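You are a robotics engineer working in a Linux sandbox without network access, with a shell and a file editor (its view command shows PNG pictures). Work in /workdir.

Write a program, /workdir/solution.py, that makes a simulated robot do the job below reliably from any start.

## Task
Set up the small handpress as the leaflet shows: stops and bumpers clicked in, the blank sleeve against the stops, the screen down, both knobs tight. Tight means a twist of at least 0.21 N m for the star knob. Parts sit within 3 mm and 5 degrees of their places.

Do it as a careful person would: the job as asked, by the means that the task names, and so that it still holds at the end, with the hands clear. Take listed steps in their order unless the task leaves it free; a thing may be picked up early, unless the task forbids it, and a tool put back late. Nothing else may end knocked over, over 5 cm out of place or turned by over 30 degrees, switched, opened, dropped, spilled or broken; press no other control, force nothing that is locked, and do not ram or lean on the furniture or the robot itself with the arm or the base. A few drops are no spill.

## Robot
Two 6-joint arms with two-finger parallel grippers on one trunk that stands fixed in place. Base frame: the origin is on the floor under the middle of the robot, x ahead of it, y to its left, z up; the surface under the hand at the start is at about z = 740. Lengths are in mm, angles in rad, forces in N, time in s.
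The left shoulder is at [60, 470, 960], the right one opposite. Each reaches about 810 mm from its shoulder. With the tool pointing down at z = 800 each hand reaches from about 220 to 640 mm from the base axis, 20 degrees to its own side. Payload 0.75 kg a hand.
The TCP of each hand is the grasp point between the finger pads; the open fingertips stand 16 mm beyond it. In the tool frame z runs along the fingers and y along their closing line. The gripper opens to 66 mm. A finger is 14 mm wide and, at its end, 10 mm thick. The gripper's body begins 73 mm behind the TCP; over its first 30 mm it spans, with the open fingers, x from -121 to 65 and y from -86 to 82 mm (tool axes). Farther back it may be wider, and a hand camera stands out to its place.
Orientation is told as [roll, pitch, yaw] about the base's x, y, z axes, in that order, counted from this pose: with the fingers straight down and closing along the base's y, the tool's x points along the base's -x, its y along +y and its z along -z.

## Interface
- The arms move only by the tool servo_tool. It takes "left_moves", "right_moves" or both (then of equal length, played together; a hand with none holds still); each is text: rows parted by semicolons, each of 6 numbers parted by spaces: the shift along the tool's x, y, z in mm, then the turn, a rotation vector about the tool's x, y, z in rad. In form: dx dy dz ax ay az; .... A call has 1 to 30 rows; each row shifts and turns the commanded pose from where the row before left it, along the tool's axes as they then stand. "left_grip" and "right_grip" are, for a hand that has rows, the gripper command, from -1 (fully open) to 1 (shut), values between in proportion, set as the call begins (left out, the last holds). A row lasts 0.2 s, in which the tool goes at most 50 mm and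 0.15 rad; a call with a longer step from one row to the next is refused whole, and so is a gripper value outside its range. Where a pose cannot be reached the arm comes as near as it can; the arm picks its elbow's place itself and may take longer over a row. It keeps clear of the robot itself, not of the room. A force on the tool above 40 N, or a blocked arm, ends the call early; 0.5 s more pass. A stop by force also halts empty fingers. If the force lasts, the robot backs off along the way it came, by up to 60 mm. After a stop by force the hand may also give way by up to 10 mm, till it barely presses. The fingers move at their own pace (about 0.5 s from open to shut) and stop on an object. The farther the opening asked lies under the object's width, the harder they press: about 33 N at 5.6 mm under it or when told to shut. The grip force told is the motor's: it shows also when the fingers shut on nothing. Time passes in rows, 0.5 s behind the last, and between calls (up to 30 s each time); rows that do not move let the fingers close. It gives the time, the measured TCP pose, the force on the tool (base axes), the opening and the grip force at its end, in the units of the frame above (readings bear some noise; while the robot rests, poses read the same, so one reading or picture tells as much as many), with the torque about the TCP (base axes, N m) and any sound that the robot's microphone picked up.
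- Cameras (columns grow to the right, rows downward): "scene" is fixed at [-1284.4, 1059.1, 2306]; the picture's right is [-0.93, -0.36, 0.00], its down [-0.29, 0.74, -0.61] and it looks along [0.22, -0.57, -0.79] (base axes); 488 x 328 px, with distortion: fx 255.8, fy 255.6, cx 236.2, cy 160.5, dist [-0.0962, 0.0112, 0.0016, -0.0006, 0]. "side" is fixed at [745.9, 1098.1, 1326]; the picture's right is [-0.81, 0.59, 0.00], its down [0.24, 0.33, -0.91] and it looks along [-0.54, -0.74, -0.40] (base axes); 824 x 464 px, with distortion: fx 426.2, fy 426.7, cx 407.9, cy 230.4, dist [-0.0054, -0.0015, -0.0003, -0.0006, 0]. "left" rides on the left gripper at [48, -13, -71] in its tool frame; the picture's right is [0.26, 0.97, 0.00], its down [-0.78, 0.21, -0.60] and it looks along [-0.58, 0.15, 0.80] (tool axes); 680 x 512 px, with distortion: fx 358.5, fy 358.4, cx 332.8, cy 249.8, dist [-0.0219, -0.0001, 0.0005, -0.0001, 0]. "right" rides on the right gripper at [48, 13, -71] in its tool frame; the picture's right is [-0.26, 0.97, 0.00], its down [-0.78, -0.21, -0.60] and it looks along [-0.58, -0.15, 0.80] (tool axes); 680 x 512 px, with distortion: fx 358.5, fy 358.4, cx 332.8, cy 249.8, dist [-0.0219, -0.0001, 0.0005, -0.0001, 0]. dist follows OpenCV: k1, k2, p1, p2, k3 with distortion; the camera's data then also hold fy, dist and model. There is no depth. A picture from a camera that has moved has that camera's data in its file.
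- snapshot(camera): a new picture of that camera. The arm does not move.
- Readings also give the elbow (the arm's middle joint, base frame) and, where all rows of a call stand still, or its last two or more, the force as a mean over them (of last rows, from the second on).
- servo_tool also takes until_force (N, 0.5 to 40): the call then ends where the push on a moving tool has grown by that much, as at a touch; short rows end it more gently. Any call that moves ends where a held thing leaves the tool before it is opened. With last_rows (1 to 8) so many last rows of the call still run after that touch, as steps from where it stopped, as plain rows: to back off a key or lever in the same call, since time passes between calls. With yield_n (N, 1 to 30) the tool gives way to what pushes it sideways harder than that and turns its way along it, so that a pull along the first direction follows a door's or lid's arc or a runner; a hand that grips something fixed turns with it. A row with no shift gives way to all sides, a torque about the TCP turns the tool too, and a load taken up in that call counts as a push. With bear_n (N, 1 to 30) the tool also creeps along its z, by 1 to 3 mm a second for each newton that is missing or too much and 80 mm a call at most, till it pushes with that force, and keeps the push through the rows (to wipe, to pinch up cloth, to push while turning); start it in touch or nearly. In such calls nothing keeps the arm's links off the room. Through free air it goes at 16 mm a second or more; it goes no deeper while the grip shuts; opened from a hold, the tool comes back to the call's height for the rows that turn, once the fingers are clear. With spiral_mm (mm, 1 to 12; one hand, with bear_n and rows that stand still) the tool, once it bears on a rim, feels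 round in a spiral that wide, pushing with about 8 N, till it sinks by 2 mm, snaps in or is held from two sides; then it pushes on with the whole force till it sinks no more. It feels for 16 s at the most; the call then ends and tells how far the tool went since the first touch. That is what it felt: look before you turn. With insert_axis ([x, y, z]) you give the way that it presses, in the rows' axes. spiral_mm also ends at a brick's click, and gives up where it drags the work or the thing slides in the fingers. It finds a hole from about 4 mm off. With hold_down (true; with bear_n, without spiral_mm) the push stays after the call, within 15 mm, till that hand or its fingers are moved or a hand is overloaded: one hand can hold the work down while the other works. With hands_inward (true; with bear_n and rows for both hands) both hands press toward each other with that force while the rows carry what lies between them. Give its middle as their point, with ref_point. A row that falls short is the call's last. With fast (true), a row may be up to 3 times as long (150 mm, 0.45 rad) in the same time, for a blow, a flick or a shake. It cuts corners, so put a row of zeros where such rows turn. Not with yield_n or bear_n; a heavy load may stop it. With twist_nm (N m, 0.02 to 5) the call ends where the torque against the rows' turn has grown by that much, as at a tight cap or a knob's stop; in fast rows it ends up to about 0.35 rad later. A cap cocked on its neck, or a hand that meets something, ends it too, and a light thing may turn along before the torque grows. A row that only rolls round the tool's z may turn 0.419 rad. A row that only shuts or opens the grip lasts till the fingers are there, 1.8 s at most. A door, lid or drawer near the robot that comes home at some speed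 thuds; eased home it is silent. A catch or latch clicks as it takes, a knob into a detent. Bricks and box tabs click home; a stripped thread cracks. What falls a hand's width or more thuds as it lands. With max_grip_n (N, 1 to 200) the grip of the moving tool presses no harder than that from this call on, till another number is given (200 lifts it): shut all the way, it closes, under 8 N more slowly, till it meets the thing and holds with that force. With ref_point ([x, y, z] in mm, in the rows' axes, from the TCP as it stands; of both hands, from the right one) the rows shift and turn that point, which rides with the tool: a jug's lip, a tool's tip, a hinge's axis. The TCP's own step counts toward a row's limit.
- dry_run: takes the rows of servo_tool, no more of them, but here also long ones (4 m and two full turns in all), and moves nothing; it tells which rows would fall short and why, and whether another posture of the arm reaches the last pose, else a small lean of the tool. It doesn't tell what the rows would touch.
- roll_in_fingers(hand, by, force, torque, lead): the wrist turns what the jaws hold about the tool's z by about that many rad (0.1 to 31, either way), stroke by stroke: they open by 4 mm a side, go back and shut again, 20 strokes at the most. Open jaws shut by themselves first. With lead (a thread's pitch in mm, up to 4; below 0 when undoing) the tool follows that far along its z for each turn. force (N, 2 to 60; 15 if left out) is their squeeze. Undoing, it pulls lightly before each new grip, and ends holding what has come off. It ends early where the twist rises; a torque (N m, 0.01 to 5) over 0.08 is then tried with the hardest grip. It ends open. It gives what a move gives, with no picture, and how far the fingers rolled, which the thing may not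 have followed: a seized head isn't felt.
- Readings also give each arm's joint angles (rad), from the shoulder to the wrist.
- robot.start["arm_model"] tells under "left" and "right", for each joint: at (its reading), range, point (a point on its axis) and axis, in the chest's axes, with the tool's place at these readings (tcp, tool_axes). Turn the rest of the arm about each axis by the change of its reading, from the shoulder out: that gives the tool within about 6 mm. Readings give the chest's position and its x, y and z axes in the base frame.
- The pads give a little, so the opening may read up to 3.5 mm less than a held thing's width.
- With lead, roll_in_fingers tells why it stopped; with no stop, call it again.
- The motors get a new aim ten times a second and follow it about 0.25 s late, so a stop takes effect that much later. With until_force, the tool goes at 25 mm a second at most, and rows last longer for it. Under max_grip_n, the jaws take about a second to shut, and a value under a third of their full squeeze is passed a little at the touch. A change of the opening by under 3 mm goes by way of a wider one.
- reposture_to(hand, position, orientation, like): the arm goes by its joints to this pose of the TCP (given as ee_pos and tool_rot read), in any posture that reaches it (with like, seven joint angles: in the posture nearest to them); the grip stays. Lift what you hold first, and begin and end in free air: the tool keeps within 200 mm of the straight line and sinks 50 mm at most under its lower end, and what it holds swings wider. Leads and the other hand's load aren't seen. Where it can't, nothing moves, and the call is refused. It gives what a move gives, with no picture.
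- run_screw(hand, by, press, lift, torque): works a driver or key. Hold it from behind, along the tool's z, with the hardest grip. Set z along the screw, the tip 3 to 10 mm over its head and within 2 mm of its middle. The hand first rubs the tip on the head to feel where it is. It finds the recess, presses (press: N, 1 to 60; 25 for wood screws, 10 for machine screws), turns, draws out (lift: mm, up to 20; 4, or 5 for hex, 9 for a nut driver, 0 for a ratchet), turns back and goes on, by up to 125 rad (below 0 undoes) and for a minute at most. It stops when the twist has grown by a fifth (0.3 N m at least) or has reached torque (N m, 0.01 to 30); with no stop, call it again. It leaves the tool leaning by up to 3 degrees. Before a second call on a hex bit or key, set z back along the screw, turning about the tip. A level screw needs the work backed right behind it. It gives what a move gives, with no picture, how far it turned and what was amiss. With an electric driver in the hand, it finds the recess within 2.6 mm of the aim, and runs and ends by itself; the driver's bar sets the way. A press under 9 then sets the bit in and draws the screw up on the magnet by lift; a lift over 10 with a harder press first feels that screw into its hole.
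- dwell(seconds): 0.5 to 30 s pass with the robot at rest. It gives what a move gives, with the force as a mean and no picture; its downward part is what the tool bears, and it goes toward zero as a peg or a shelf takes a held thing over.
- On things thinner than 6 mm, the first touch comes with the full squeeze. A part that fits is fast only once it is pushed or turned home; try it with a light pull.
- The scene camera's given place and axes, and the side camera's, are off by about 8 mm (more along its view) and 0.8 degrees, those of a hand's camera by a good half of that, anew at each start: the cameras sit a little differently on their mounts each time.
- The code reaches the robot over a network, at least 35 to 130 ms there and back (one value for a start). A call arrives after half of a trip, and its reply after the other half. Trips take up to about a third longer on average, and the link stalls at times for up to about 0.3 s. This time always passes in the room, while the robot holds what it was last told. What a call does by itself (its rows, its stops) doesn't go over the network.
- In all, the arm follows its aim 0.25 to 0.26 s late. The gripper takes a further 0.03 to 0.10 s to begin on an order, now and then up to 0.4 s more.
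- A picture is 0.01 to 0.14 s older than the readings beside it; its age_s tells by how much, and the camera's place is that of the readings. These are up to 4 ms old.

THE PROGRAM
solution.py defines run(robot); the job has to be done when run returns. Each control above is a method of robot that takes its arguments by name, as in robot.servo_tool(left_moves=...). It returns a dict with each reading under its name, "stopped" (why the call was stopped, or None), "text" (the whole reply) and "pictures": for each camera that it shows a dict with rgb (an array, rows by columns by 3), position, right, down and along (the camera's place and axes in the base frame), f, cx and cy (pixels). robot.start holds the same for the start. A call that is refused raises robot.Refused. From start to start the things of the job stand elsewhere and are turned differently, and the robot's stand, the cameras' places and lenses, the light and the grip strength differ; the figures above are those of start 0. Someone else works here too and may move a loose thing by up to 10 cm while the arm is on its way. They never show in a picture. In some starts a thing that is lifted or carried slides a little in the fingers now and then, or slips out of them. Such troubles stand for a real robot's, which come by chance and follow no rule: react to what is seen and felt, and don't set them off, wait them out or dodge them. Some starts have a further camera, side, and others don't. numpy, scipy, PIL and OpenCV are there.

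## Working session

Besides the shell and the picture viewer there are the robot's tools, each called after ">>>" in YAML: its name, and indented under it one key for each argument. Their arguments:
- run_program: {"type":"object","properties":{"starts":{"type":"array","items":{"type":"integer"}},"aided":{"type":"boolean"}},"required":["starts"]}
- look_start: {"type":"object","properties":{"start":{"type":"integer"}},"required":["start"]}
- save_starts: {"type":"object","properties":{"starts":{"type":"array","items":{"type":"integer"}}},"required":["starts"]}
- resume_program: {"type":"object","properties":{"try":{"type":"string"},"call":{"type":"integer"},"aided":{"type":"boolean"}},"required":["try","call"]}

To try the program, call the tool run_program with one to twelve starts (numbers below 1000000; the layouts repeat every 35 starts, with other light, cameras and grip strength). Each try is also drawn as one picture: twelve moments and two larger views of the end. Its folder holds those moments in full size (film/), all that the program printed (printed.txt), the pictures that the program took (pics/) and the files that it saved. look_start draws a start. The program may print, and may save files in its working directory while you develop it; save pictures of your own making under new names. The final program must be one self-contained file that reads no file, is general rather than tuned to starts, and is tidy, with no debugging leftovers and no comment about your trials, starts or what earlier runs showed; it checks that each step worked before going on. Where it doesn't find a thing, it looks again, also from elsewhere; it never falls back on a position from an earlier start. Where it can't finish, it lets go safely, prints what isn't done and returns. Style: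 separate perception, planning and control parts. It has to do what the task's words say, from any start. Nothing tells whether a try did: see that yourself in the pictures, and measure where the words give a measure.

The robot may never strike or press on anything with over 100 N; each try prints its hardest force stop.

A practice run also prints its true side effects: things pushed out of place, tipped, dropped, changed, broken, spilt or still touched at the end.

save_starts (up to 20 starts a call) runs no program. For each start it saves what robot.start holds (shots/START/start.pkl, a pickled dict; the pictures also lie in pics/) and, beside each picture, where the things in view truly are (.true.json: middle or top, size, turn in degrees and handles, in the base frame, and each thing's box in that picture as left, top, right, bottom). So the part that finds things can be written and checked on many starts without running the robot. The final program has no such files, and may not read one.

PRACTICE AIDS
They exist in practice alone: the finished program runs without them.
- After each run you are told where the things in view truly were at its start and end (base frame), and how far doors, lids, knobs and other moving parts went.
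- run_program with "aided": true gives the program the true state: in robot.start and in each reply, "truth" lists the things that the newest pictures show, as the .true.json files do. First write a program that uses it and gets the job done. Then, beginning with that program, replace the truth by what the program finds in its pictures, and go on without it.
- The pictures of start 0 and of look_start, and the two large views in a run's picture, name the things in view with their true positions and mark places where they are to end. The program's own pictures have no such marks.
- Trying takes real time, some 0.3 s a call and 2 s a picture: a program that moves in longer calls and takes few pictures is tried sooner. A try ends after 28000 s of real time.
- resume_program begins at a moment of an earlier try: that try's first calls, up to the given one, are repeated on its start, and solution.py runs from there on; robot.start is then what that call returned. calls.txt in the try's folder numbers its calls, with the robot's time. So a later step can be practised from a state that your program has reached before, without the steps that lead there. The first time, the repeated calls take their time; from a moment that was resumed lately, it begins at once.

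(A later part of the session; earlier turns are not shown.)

```bash
cd /workdir; ls; wc -l src/*.py; cat build.sh
```

```text
build.sh
cal
crop.py
ed.py
exp
lg.sh
mont.py
o001_bed.jpg
o002_bed.jpg
o003_bed.jpg
o004_bed.jpg
o005_bed.jpg
o006_bed.jpg
o007_bed.jpg
o008_bed.jpg
o009_bed.jpg
o010_bed.jpg
o011_bed.jpg
o012_bed.jpg
pall.sh
pics
runs
sb.sh
scenes
shots
solution.py
src
src_ctx10
src_ctx8
src_ctx9
start0
tr.sh
v
    32 src/00_head.py
   163 src/10_geometry.py
   108 src/20_shapes.py
    34 src/21_hand.py
   181 src/22_parts.py
   186 src/30_view.py
   174 src/31_calib.py
   161 src/33_find.py
   182 src/35_scene.py
   522 src/40_planning.py
   237 src/50_control.py
   192 src/52_moves.py
   109 src/53_scout.py
   193 src/54_hands.py
   366 src/56_fitting.py
   165 src/60_job.py
  3005 total
#!/bin/bash
cd /workdir
if [ -z "$1" ]; then cat src/*.py > solution.py; else cat src/*.py exp/harness.py exp/lab.py > solution.py; echo "CK=$(python3 -c "import sys;print(repr(sys.argv[1:]))" "${@:2}")" >> solution.py; cat $1 >> solution.py; fi
python3 -m py_compile solution.py && rm -rf __pycache__
```

```bash
cd /workdir; cat src/40_planning.py
```

```text
# ----------------------------------------------------------------------------
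# Planning: room for the hands
# ----------------------------------------------------------------------------

def skin(solid, step):
    """Points along the lines between the corners of a solid."""
    points = np.concatenate([np.linspace(a, b, int(np.linalg.norm(b - a) / step) + 2)
                             for a, b in itertools.combinations(solid.corners, 2)])
    points = points[solid.distance(points) > -0.1]
    kept = list(solid.corners)
    for point in points:
        if np.linalg.norm(kept - point, axis=1).min() > 0.7 * step:
            kept.append(point)
    return np.array(kept)


TIP_SKIN = skin(FINGER_END, 6)
FINGER_SKIN = np.concatenate([TIP_SKIN, skin(FINGER[1], 12), skin(FINGER[2], 22)])
BODY_SKIN = np.concatenate([skin(solid, step) for solid, step in zip(BODY, (20, 20, 15, 45))])


def finger_points(opening, points=FINGER_SKIN):
    """Points on both fingers, in the tool's frame."""
    return np.concatenate([(points + Y * opening / 2) * [1, side, 1] for side in (1, -1)])


def body_points(arm):
    return BODY_SKIN * [1, -arm.side, 1]


def hand_points(arm, opening):
    return np.r_[body_points(arm), finger_points(opening)]


def hand_gap(A, B):
    """How far two open hands stay from each other, with the wide berth that the robot gives them."""
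    points = np.r_[BODY_SKIN[::3], finger_points(FULL_OPENING)[::6],
                   list(itertools.product((-121, -30, 65), (-86, 0, 86), (-73, -103)))]
    return cKDTree(carry(A, points)).query(carry(B, points))[0].min()


def carry_each(poses, points):
    """Points carried by each of several poses."""
    poses = poses.astype(np.float32)
    return (poses[:, :3, :3] @ points.T.astype(np.float32) + poses[:, :3, 3:]).swapaxes(1, 2)


class Ground:
    """A map of the heights of all that stands on the table, in cells of a millimetre."""

    CORNER, SIZE = np.array([120, -800]), (780, 1600)
    MARGINS = (0, 1, 2, 4, 7, 12)

    def __init__(self, things, table):
        self.table, heights = table, np.full(self.SIZE, table, np.float32)
        for thing in things:
            for solid in thing.shape.solids:
                corners = carry(thing.pose, solid.corners)[:, :2] - self.CORNER
                low = np.clip(np.floor(corners.min(0)).astype(int), 0, self.SIZE)
                high = np.clip(np.ceil(corners.max(0)).astype(int) + 1, 0, self.SIZE)
                window = heights[low[0]:high[0], low[1]:high[1]]
                normals = solid.normals @ thing.pose[:3, :3].T
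                cells = np.moveaxis(np.indices(window.shape), 0, -1) + low + self.CORNER
                left = solid.limits + normals @ thing.place - cells @ normals[:, :2].T
                up = normals[:, 2] > -1e-6
                top = (left[..., up] / np.maximum(normals[up, 2], 1e-6)).min(-1)
                bottom = (left[..., ~up] / normals[~up, 2]).max(-1)
                window[...] = np.where(top >= bottom, np.maximum(window, top), window)
        self.maps = [cv2.dilate(heights, np.ones((2 * m + 1, 2 * m + 1), np.uint8)).ravel() for m in self.MARGINS]

    def cells(self, points):
        row, column = ((points[..., k] + (0.5 - int(self.CORNER[k]))).astype(np.int32) for k in (0, 1))
        return row * self.SIZE[1] + column

    def heights(self, points, margin=0):
        return self.maps[self.MARGINS.index(margin)].take(self.cells(points), mode="clip")

    def headrooms(self, points, margins):
        """How high sets of points stay over everything within each of some margins around them."""
        cells, z = self.cells(points), np.ascontiguousarray(points[..., 2])
        return [(z - self.maps[self.MARGINS.index(m)].take(cells, mode="clip")).min(-1) for m in margins]

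    def headroom(self, points, margin=0):
        return self.headrooms(points, [margin])[0]


def heading_to(arm, spot):
    return np.arctan2(*(spot - arm.chain.shoulder)[1::-1])


def strain(arm, tools):
    """How awkward poses are for an arm; infinite where it cannot reach them or rise from them."""
    q, allowed = arm.reach(tools)
    allowed = allowed & arm.reach(pose(20 * Z) @ tools)[1]
    hand = carry_each(tools, np.concatenate([solid.corners for solid in BODY]) * [1, -arm.side, 1])
    room = (hand[..., 0] - TRUNK - 14 * (np.abs(hand[..., 1]) > 380)).min(-1)
    cost = sum(5.0 * (np.abs(q - bad).max(-1) < 0.2) for bad in arm.shunned) + 2 / np.maximum(room, 2)
    q = np.moveaxis(q, -1, 0)
    cost += (0.2 / (q[2] - 0.45)) ** 2 + (0.25 / q[4]) ** 2 + (q[3] / 2.2) ** 4 + (q[5] / 2.8) ** 4
    return np.where(allowed & (room > 0), cost, np.inf)


def body_crowding(arm, tools, ground):
    """How tight poses are for a hand's body; infinite where it would touch something."""
    room = ground.headroom(carry_each(tools, body_points(arm)), 4)
    return np.where(room > 2, 4 / np.maximum(room, 2), np.inf)


def finger_crowding(tools, points, openings, ground):
    """How high fingers at several poses and openings stay over the ground, and over what is near them."""
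    spread = (tools[:, :3, 1] * openings[:, None] / 2).astype(np.float32)[:, None]
    return np.minimum(*(ground.headrooms(carry_each(tools, points * [1, side, 1]) + side * spread, (0, 1, 2, 4, 7))
                        for side in (1, -1)))


# ----------------------------------------------------------------------------
# Planning: grasps
# ----------------------------------------------------------------------------

PAD = np.array([FINGERTIP + (x, 0, -up) for up in np.arange(0, 24, 0.5) for x in np.linspace(-7, 7, 15)])
OVER = pose(R=rot(X * np.pi))


class Grasp:
    """A pose of the tool in a thing's frame, with the width between the pads there."""

    def __init__(self, spot, heading, tilt, width, tip, cost=0.0, below=False, rough=False, endwise=False):
        """The pads close on a spot, across the heading; their tips reach down to z = tip.

        From below, the hand comes from the thing's underside and tip is the height that they reach up to.
        A rough grasp does not lie flat on the thing's faces, and only serves to bring it to a stage.
        An endwise one leaves room for the other hand to take the thing by its other end.
        """
        axes, side = tool_axes(heading, tilt), OVER if below else np.eye(4)
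        spot, tip = carry(side, spot), -tip if below else tip
        pad = PAD @ axes.T
        lift = tip - pad[:, 2].min()
        touch = pad[pad[:, 2] + lift < max(2 * spot[2] - tip, tip + 3)].mean(0)
        self.tool = side @ pose(np.r_[spot[:2] - touch[:2], lift], axes)
        self.width, self.tilt, self.below, self.rough, self.endwise = width, tilt, below, rough, endwise
        self.cost = cost + 0.6 * tilt ** 2
        self.slack = max(3.3, 1.1 * (spot[2] - tip))    # how far the thing may slide out before the grasp is rough

    def on_twin(self, T):
        """This grasp on a twin of the thing, whose pose in the thing's frame is T."""
        grasp = copy.copy(self)
        grasp.tool = T @ self.tool
        return grasp

    def as_held(self, T):
        """This grasp as it has come out, with the thing at T in the tool's frame; small errors are passed over."""
        held, error = copy.copy(self), T @ self.tool
        if np.linalg.norm(carry(error, FINGERTIP) - FINGERTIP) > 4 or np.linalg.norm(rotvec(error)) > 0.07:
            held.tool = inverse(T)
        held.cost, held.rough = 0.0, self.rough or self.has_slid(T)
        return held

    def has_slid(self, T):
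        """Is little of the thing left between the pads, with it at T in the tool's frame?"""
        drawn = carry(inverse(T), FINGERTIP)[2] - carry(self.tool, FINGERTIP)[2]
        return drawn * (-1 if self.below else 1) > self.slack


@functools.cache
def grasps_for(kind):
    """The ways to hold a thing; those that its symmetry adds are left out."""
    tilts, slight = np.arange(-35, 61, 5) * DEG, np.arange(-20, 41, 10) * DEG
    half, quarter = np.pi, np.pi / 2
    if kind is PLATEN:
        return [Grasp((0, 0, 5), 0, tilt, 50, 2) for tilt in tilts]
    if kind is SLEEVE:
        return ([Grasp((0, 0, 1), 0, tilt, 44, -2 - abs(tilt)) for tilt in tilts]
                + [Grasp((0, 0, 1), 0, tilt, 44, 0, 6) for tilt in tilts])
    if kind in (STOP, BUMPER):
        head, stem = (22, 7.8) if kind is STOP else (20, 9.6)
        return ([Grasp((0, 0, 1.5), 0, tilt, head, tip, cost) for tilt in tilts for tip, cost in ((-1.5, 0), (0.5, 0.7))]
                + [Grasp((0, 0, -5.5), 0, tilt, stem, -3, below=True) for tilt in slight])
    if kind is SCREEN:
        return [Grasp((0, y, 12), heading, tilt, 22, 4) for y in (-69, 69) for heading in (0, half) for tilt in tilts]
    if kind is JAW:
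        return ([Grasp((x, 0, 4.8), heading, tilt, 42, 1.8, abs(x - 3) / 15)
                 for x in (-6, 3, 11) for heading in (0, half) for tilt in tilts]
                + [Grasp((3.1, 0, 4.8), heading, tilt, 36.3, tip, cost)
                   for heading in (quarter, -quarter) for tilt in tilts for tip, cost in ((1.8, 0.3), (3.3, 3))]
                + [Grasp((3.1, 0, 4.5), heading + askew, tilt, (width + 12 * abs(np.sin(askew))) / np.cos(askew), 1.5,
                         2 + 10 * abs(askew), rough=True)
                   for heading, width in ((0, 42), (half, 42), (quarter, 36.3), (-quarter, 36.3))
                   for askew in np.array([-24, -12, 12, 24]) * DEG for tilt in tilts[1::2]]
                + [Grasp((3, 0, 3.5), heading, tilt, 42, 6.5, below=True) for heading in (0, half) for tilt in slight])
    if kind is KNOB:
        return ([Grasp((0, 0, 17), 0, tilt, 31.5, 11) for tilt in tilts]
                + [Grasp((0, 0, 4), 0, tilt, 15, 7, below=True) for tilt in slight])
    if kind is TRAY:
        return ([Grasp((28, y, 6), heading, tilt, 20, 2.5, abs(y) / 100)
                 for y in (-35, 0, 30, 55) for heading in (quarter, -quarter) for tilt in tilts[::2]]
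                + [Grasp((x, 104, 8), heading, tilt, 16, 3, 2)
                   for x in (-110, -50, 10, 70) for heading in (0, half) for tilt in tilts[::2]])
    return ([Grasp((x, 0, 62), 0, tilt, 18, 52, abs(x) / 40) for x in (-25, 0, 25) for tilt in tilts]
            + [Grasp((-29, 0, 58), 0, tilt, 18, 49, 1, endwise=True) for tilt in np.array([55, 60, 65]) * DEG])


class Hold:
    """An arm's grasp on a thing in a given pose, how wide the fingers open there, and how far it can turn."""

    def __init__(self, arm, grasp, T, opening, arc=0.0):
        self.arm, self.grasp, self.pose, self.opening, self.arc = arm, grasp, T, opening, arc

    @property
    def tool(self):
        return self.pose @ self.grasp.tool


class Access:
    """What it costs each arm to take or leave a thing with each grasp, at the best of some poses."""

    SPARES = ((2.5, 2.5), (4, 1.3), (6.5, 0.6), (10, 0.2), (15, 0.0))   # room beside each pad, and its price
    NEARNESS = np.array([3.0, 1.0, 0.5, 0.15])      # the price of passing within 1, 2, 4 and 7 mm of something

    def __init__(self, arms, grasps, poses, ground, drop=0.0):
        """With drop, the thing may be let go that much above the poses."""
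        self.arms, self.grasps, self.poses = arms, grasps, np.array(poses)
        tools = self.poses @ np.array([grasp.tool for grasp in grasps])[:, None]
        costs = np.full((len(arms), *tools.shape[:2]), np.inf)
        self.openings = np.zeros(tools.shape[:2])
        g, k = np.nonzero((np.abs(tools[..., 2, 1]) < 0.36) & (tools[..., 2, 2] < -0.3))
        strains = np.array([strain(arm, tools[g, k]) for arm in arms])
        usable = np.isfinite(strains).any(0)
        g, k, strains = g[usable], k[usable], strains[:, usable]
        tools, widths = tools[g, k], np.array([grasp.width for grasp in grasps])[g]
        slopes, shut = np.abs(tools[:, 2, 1]), finger_crowding(tools, TIP_SKIN, widths, ground)
        fingers, rises, index = np.full(len(g), np.inf), np.zeros(len(g)), np.flatnonzero(shut[0] > 0.6 - drop)
        for spare, price in self.SPARES:
            opening = np.minimum(widths[index] + 2 * spare, FULL_OPENING)
            room = np.minimum(shut[:, index], finger_crowding(tools[index], FINGER_SKIN, opening, ground))
            rise = np.maximum(0.6 - room[0], 0.0)
            cost = price + self.NEARNESS @ (room[1:] + rise < 0) + 0.1 * rise + 2 * slopes[index]
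            better = (rise <= drop) & (spare > 1 + 8 * slopes[index]) & (cost < fingers[index])
            chosen = index[better]
            fingers[chosen], rises[chosen] = cost[better], rise[better]
            self.openings[g[chosen], k[chosen]] = opening[better]
            index = index[rise <= drop]
        tools[:, 2, 3] += rises
        for a, arm in enumerate(arms):
            index = np.flatnonzero(np.isfinite(strains[a] + fingers))
            costs[a, g[index], k[index]] = strains[a, index] + fingers[index] + body_crowding(arm, tools[index], ground)
        self.table, self.costs, self.best = costs, costs.min(2), costs.argmin(2)
        self.arcs = np.zeros(self.costs.shape)

    def for_turning(self, enough, least=0.6):
        """With poses that go round once: prefer wide clockwise arcs, and begin at their start."""
        count = len(self.poses)
        step, best = 2 * np.pi / count, np.full(self.costs.shape, np.inf)
        worst = self.table
        for length in range(1, int(enough / step) + 1):
            worst = np.maximum(worst, np.roll(self.table, length, 2))
            starts = 0.4 * worst + 0.8 * self.table + 2.5 * (enough - length * step)
            better = (starts.min(2) < best) & (length * step > least)
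            best[better], self.best[better] = starts.min(2)[better], starts.argmin(2)[better]
            self.arcs[better] = length * step
        self.costs = best
        return self

    def hold(self, a, g):
        k = self.best[a, g]
        return Hold(self.arms[a], self.grasps[g], self.poses[k], self.openings[g, k], self.arcs[a, g])

    def cheapest(self):
        """The best hold of all, if there is any."""
        costs = self.costs + [grasp.cost for grasp in self.grasps]
        return self.hold(*np.unravel_index(costs.argmin(), costs.shape)) if np.isfinite(costs.min()) else None


class InHand(Access):
    """The access to a thing that an arm holds already, with the last of the grasps."""

    def __init__(self, arms, grasps, arm):
        self.arms, self.grasps = arms, grasps
        self.costs = np.full((len(arms), len(grasps)), np.inf)
        self.costs[arms.index(arm), -1] = 0.0

    def hold(self, a, g):
        return None


class Leg:
    """One carry: the hold that takes a thing and the one that leaves it, at a stage or at its seat."""

    def __init__(self, cost, take=None, leave=None, staged=False):
        self.cost, self.take, self.leave, self.staged = cost, take, leave, staged


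def cheapest_leg(grasps, takes, leaves, weight=1.0):
    """The best way from one access to another, in one hand or handed over to the other."""
    own = np.array([grasp.cost for grasp in grasps])
    costs = takes.costs + weight * leaves.costs + own
    best = np.unravel_index(costs.argmin(), costs.shape)
    if np.isfinite(costs[best]):
        return Leg(costs[best], takes.hold(*best), leaves.hold(*best))
    givers = getters = [grasp.endwise for grasp in grasps]
    if not any(givers):
        givers = [grasp.below for grasp in grasps]
        getters = [not grasp.below and grasp.width < 40 and abs(grasp.tilt) < 0.62 for grasp in grasps]
    gives = np.where(givers, takes.costs + 3 * own, np.inf)
    gets = np.where(getters, weight * leaves.costs + 3 * own, np.inf)[::-1]
    giver = (gives.min(1) + gets.min(1)).argmin()
    cost = gives[giver].min() + gets[giver].min() + 3
    if not np.isfinite(cost):
        return Leg(np.inf)
    return Leg(cost, takes.hold(giver, gives[giver].argmin()), leaves.hold(1 - giver, gets[giver].argmin()))


def stages_for(kind, bed, ground):
    """The free places on the press where a thing can be put down to be grasped anew, each with its twins."""
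    quarter = np.pi / 2
    if kind is PLATEN:
        spots = [level(-15, 92, 0), level(-15, -34, 0), level(*SLOT, 12)]
    elif kind is SLEEVE:
        spots = [level(*SLOT, 12)]
    elif kind in (STOP, BUMPER):
        spots = [level(x, y, STEM) for x, y in ((-105, -38), (-60, -38), (45, -45), (-150, -90), (-115, 98), (-55, 92))]
    elif kind is KNOB:
        spots = ([SCREEN_SEAT @ level(x, y, 20) for x, y in ((-149, 0), (-149, -60), (-149, 60), (-60, -69), (-60, 69))]
                 + [level(x, -90, 0) for x in (-150, 50)])
    elif kind is JAW:
        spots = [SCREEN_SEAT @ level(x, y, 20, yaw) @ pose((-14, 0, 0)) for x, y, yaw in (
            (-138, 0, 0), (-138, 38, 0), (-138, -38, 0), (-160, 0, 2 * quarter), (128, 0, 2 * quarter),
            *[(x, side * y, turn * side * quarter) for x in (-95, 20) for side in (1, -1)
              for y, turn in ((58, -1), (80, 1))])]
    else:
        spots = []
    return [kind.twins(bed @ spot) for spot in spots
            if ground.headroom(carry(bed @ spot, kind.shape.edges[:, 0]), 1) > -2.5]


def plan_leg(arms, thing, bed, seat, ground, detour):
    """The first leg of the best way for a thing to its seat, straight or by way of one or two stages."""
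    kind, holders = thing.kind, [arm for arm in arms if arm.held is thing]
    grasps = grasps_for(kind) + [arm.style.as_held(arm.grasp) for arm in holders]
    takes = InHand(arms, grasps, *holders) if holders else Access(arms, grasps, kind.twins(thing.pose), ground, 1.0)
    if not np.isfinite(takes.costs.min()):
        return Leg(np.inf)
    if kind is KNOB:
        leaves = Access(arms, grasps, kind.twins(bed @ seat, 48), ground).for_turning(1.1)
    else:
        leaves = Access(arms, grasps, kind.twins(bed @ seat), ground, kind.drop)
    leaves.costs[:, [grasp.rough for grasp in grasps]] = np.inf
    best = cheapest_leg(grasps, takes, leaves, 1.5)
    if best.cost <= takes.costs.min() + 1.5 * leaves.costs.min() + detour + 1:
        return best
    stages = [Access(arms, grasps, stage, ground, 1.5) for stage in stages_for(kind, bed, ground)]
    last = [cheapest_leg(grasps, stage, leaves, 1.5).cost for stage in stages]
    for stage, onward in zip(stages, last):
        onward = min(onward, *(cheapest_leg(grasps, stage, other).cost + detour + cost
                               for other, cost in zip(stages, last)))
        leg = cheapest_leg(grasps, takes, stage)
        if leg.cost + detour + onward < best.cost:
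            best = Leg(leg.cost + detour + onward, leg.take, leg.leave, True)
    return best


def plan_meeting(giver, taker, kind, grasp):
    """A pose in the air for the thing that one hand gives, and its twin for the other hand's grasp."""
    gives, below = inverse(giver.grasp), giver.style.below
    along, free_end = rot(-X * taker.side * np.pi / 2), rot(-Y * np.sign(gives[0, 2]) * np.pi / 2 * (not below))
    poses = np.array([pose((x, y, 1000), rot(Z * swing) @ rot(X * rise) @ along @ rot(Z * roll) @ free_end)
                      for x, y in ((380, 0), (430, 0), (340, 0)) for swing in (0, 0.35, -0.35)
                      for rise in (0, 0.35, -0.35) for roll in np.arange(12) * np.pi / 6])
    twins = [twin for twin in kind.twins(np.eye(4)) if (twin @ grasp.tool)[:3, 2] @ gives[:3, 2] < 0
             and not (below and abs((twin @ grasp.tool)[:3, 1] @ gives[:3, 1]) > 0.3)]
    if not twins:
        raise Failure(f"the {kind.name} cannot be handed over")
    costs = np.array([strain(giver, poses @ gives) + strain(taker, poses @ twin @ grasp.tool)
                      + 3 * (1 + gives[:3, 2] @ (twin @ grasp.tool)[:3, 2]) for twin in twins])
    t, k = np.unravel_index(costs.argmin(), costs.shape)
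    if not np.isfinite(costs[t, k]):
        raise Failure("the hands cannot meet")
    return poses[k], twins[t]


def plan_set_aside(arm, bed, ground):
    """A pose of the tool at which the held thing is back where it came from, or else on a free spot of the bed."""
    tools = [] if arm.source is None else [arm.source @ inverse(arm.grasp), arm.source @ arm.style.tool]
    tools = np.array(tools + [pose(spot, tool_axes(heading_to(arm, spot), tilt * DEG))
                              for tilt in (15, 35) for spot in carry(bed, raised(SPARE_SPOTS, 20))])
    points = np.r_[carry(arm.grasp, arm.held.shape.edges[:, 0]), finger_points(min(arm.opening + 8, FULL_OPENING))]
    tools[:, 2, 3] += 0.5 - ground.headroom(carry_each(tools, points))
    costs = strain(arm, tools) + body_crowding(arm, tools, ground) + 3 * np.arange(len(tools))
    if not np.isfinite(costs.min()):
        raise Failure(f"there is no place to put the {arm.held.kind.name} down")
    return tools[costs.argmin()]


# ----------------------------------------------------------------------------
# Planning: making room, pressing and looking
# ----------------------------------------------------------------------------

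EASY_REACH, FULL_REACH = 665.0, 739.0   # how far from a shoulder a part is easy to fit, and can be fitted at all
HOOK_GAP = 6.0                          # between the fingers and the wall by which they are to pull the bed
LEEWAY = 41.0                           # how far the bed or the tray may end from where it stood


def free_way(board, way, ground, leeway=LEEWAY):
    """How far the bed or the tray may slide along a direction, over a ground without it and what it carries."""
    edges = board.shape.edges
    front = carry(board.pose, edges[edges[:, 3] @ board.pose[:3, :3].T @ way > 0.2, 0])
    lengths = np.arange(150.0)
    astray = np.linalg.norm((board.place - board.home + lengths[:, None] * way)[:, :2], axis=1)
    barred = (astray > leeway) & (np.gradient(astray) > 0)
    barred |= ground.headroom(raised(front[:, :2], ground.table + 3) + (lengths[:, None, None] + 9) * way) < 0
    return max(np.r_[barred, True].argmax() - 1, 0)


def plan_pull(arms, bed, ground):
    """How far to pull the bed toward the robot, where its studs or holes lie too far away."""
    spans = carry(bed.pose, raised(STUDS + STOP_HOLES + BUMPER_HOLES, 0))[:, None] - [arm.chain.shoulder for arm in arms]
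    farthest = np.array([np.linalg.norm((spans - way * X)[..., :2], axis=2).min(1).max() for way in range(150)])
    wanted, needed = np.sum(farthest > EASY_REACH), np.sum(farthest > FULL_REACH)
    return max(min(wanted, free_way(bed, -X, ground)),
               min(needed and needed + 7, free_way(bed, -X, ground, 1.4 * LEEWAY)))


def grasp_cost(arms, kind, T, ground):
    grasps = grasps_for(kind)
    return (Access(arms, grasps, kind.twins(T), ground, 1.0).costs + [grasp.cost for grasp in grasps]).min()


def plan_tray_shift(arms, thing, tray, things, table):
    """A shift of the tray after which a thing on it or beside it can be grasped; None if there is none."""
    ground, best = Ground([other for other in things if not tray.carries(other)], table), (np.inf, None)
    for angle in np.array([0, 25, -25, 50, -50, 90, -90]) * DEG:
        way = rot(Z * angle) @ -X
        shift = way * free_way(tray, way, ground)
        if np.linalg.norm(shift) > 10:
            moved = {other: Thing(other.kind, shifted(other.pose, shift * tray.carries(other))) for other in things}
            cost = grasp_cost(arms, thing.kind, moved.pop(thing).pose, Ground(moved.values(), table)) + abs(angle)
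            best = min(best, (cost, shift), key=lambda option: option[0])
    return best[1]


def plan_push(arms, thing, ground):
    """An arm, a pose of its shut fingertips beside a thing, and a shift that takes it where it is easier to grasp."""
    outline, fingers, options = carry(thing.pose, thing.shape.edges[:, 0]), finger_points(0), []
    floor, middle = outline[:, 2].min(), outline.mean(0)
    for way, length in itertools.product(raised(circle(1, count=12), 0), (25, 50)):
        stages = np.linspace(0, length, 6)[:, None, None] * way
        if ground.headroom(outline + stages[1:]).min() < -2.5 or middle[0] + length * way[0] < WORKSPACE[0, 0] + 55:
            continue
        merit = min(grasp_cost(arms, thing.kind, shifted(thing.pose, length * way), ground), 15) + length / 25
        for arm in arms:
            tools = np.array([pose(middle, tool_axes(heading_to(arm, middle) + aside, tilt, roll)) @ pose(-FINGERTIP)
                              for aside in (0, 0.5, -0.5) for tilt in np.arange(0, 71, 10) * DEG for roll in (0, 1.57)])
            tools[:, 2, 3] += floor + 2.5 - carry_each(tools, fingers)[..., 2].min(1)
            points = carry_each(tools, fingers)
            ahead = np.where(points[..., 2] < outline[:, 2].max() + 2, points @ way, -np.inf).max(1)
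            tools[:, :3, 3] += np.outer((outline @ way).min() - 3 - ahead, way)
            costs = merit + np.max([strain(arm, poses) + body_crowding(arm, poses, ground)
                                    + np.where(ground.headroom(carry_each(poses, fingers), 1) > 0.5, 0, np.inf)
                                    for poses in (pose(stage[0]) @ tools for stage in stages)], 0)
            options.append((costs.min(), arm, tools[costs.argmin()], (length + 3) * way))
    cost, *push = min(options, key=lambda option: option[0], default=[np.inf])
    if not np.isfinite(cost):
        raise Failure(f"the {thing.kind.name} lies where no hand can get at it")
    return push


def fingertips_on(spot, axes):
    """The pose of the tool at which the lowest part of its shut fingers is on a spot."""
    points = finger_points(0, FINGER_END.corners) @ axes.T
    lowest = points[:, 2].min()
    return pose(spot - np.r_[points[points[:, 2] < lowest + 1, :2].mean(0), lowest], axes)


def cheapest_pose(options, ground, margin, depth=0.0):
    """The easiest of some options (arm, pose, cost) for shut fingers, which may seem to sink in by a depth."""
    best = np.inf, None, None
    for arm, T, cost in options:
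        room = ground.headrooms(carry(T, finger_points(0)), (margin, 4))
        cost += strain(arm, T[None])[0] + body_crowding(arm, T[None], ground)[0] + (room[1] < -depth)
        if room[0] > -depth and cost < best[0]:
            best = cost, arm, T
    return best[1:]


def plan_hook(arms, bed, ground):
    """An arm and a pose for its shut fingers in the bed's recess or notch, from which they can pull the bed nearer."""
    toward, options = -np.sign(bed[0, 0]), []
    for arm, (middle, half) in itertools.product(arms, ((RECESS, 126.5), (NOTCH, 20.0))):
        spot = carry(bed, (middle[0] + (half - 10 - HOOK_GAP) * toward, middle[1], -6))
        heading = heading_to(arm, spot)
        for tilt, across in itertools.product(np.arange(0, 45, 5) * DEG, (-np.pi / 2, np.pi / 2)):
            T = fingertips_on(spot, tool_axes(heading, tilt, heading + across))
            options.append((arm, shifted(T, (spot - carry(T, FINGERTIP)) * [1, 1, 0]), 3 * tilt ** 2))
    return cheapest_pose(options, ground, 1)


def plan_touch(arms, spot, ground):
    """An arm and a pose in which its shut fingertips rest on a spot, over a ground without the thing that is there."""
    arm, T = cheapest_pose([(arm, fingertips_on(spot, tool_axes(heading_to(arm, spot), tilt, roll)), 2 * tilt ** 2 + roll)
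                            for arm in arms for tilt in np.arange(0, 60, 5) * DEG for roll in (0, np.pi / 2)],
                           ground, 2, 1.5)
    if arm is None:
        raise Failure("no hand can press there")
    return arm, T


def plan_view(arm, spot, distance, elevation, swing, ground, other):
    """A free pose of the tool from which its camera looks at a spot about as asked; None if there is none."""
    heading = heading_to(arm, spot) + swing
    changes = np.array(list(itertools.product((0, 30, 60, 100, 150, 220), (0, -0.2, 0.2, -0.4, -0.6), (0, -0.4, 0.4))))
    cameras = [pose(spot, tool_axes(heading + aside, 54 * DEG - elevation - higher) @ arm.eye.mount[:3, :3])
               @ pose(-(distance + farther) * Z) for farther, higher, aside in changes]
    tools = np.array(cameras) @ inverse(arm.eye.mount)
    costs = 0.3 * strain(arm, tools) + np.abs(changes) @ (0.01, 2, 1)
    costs[ground.headroom(carry_each(tools, hand_points(arm, FULL_OPENING)[::3]), 12) < 25] = np.inf
    for k in np.argsort(costs)[:np.isfinite(costs).sum()]:
        if min(hand_gap(tools[k], other), hand_gap(tools[k], shifted(other, -40 * Z))) > 25:
            return tools[k]
    return None
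```

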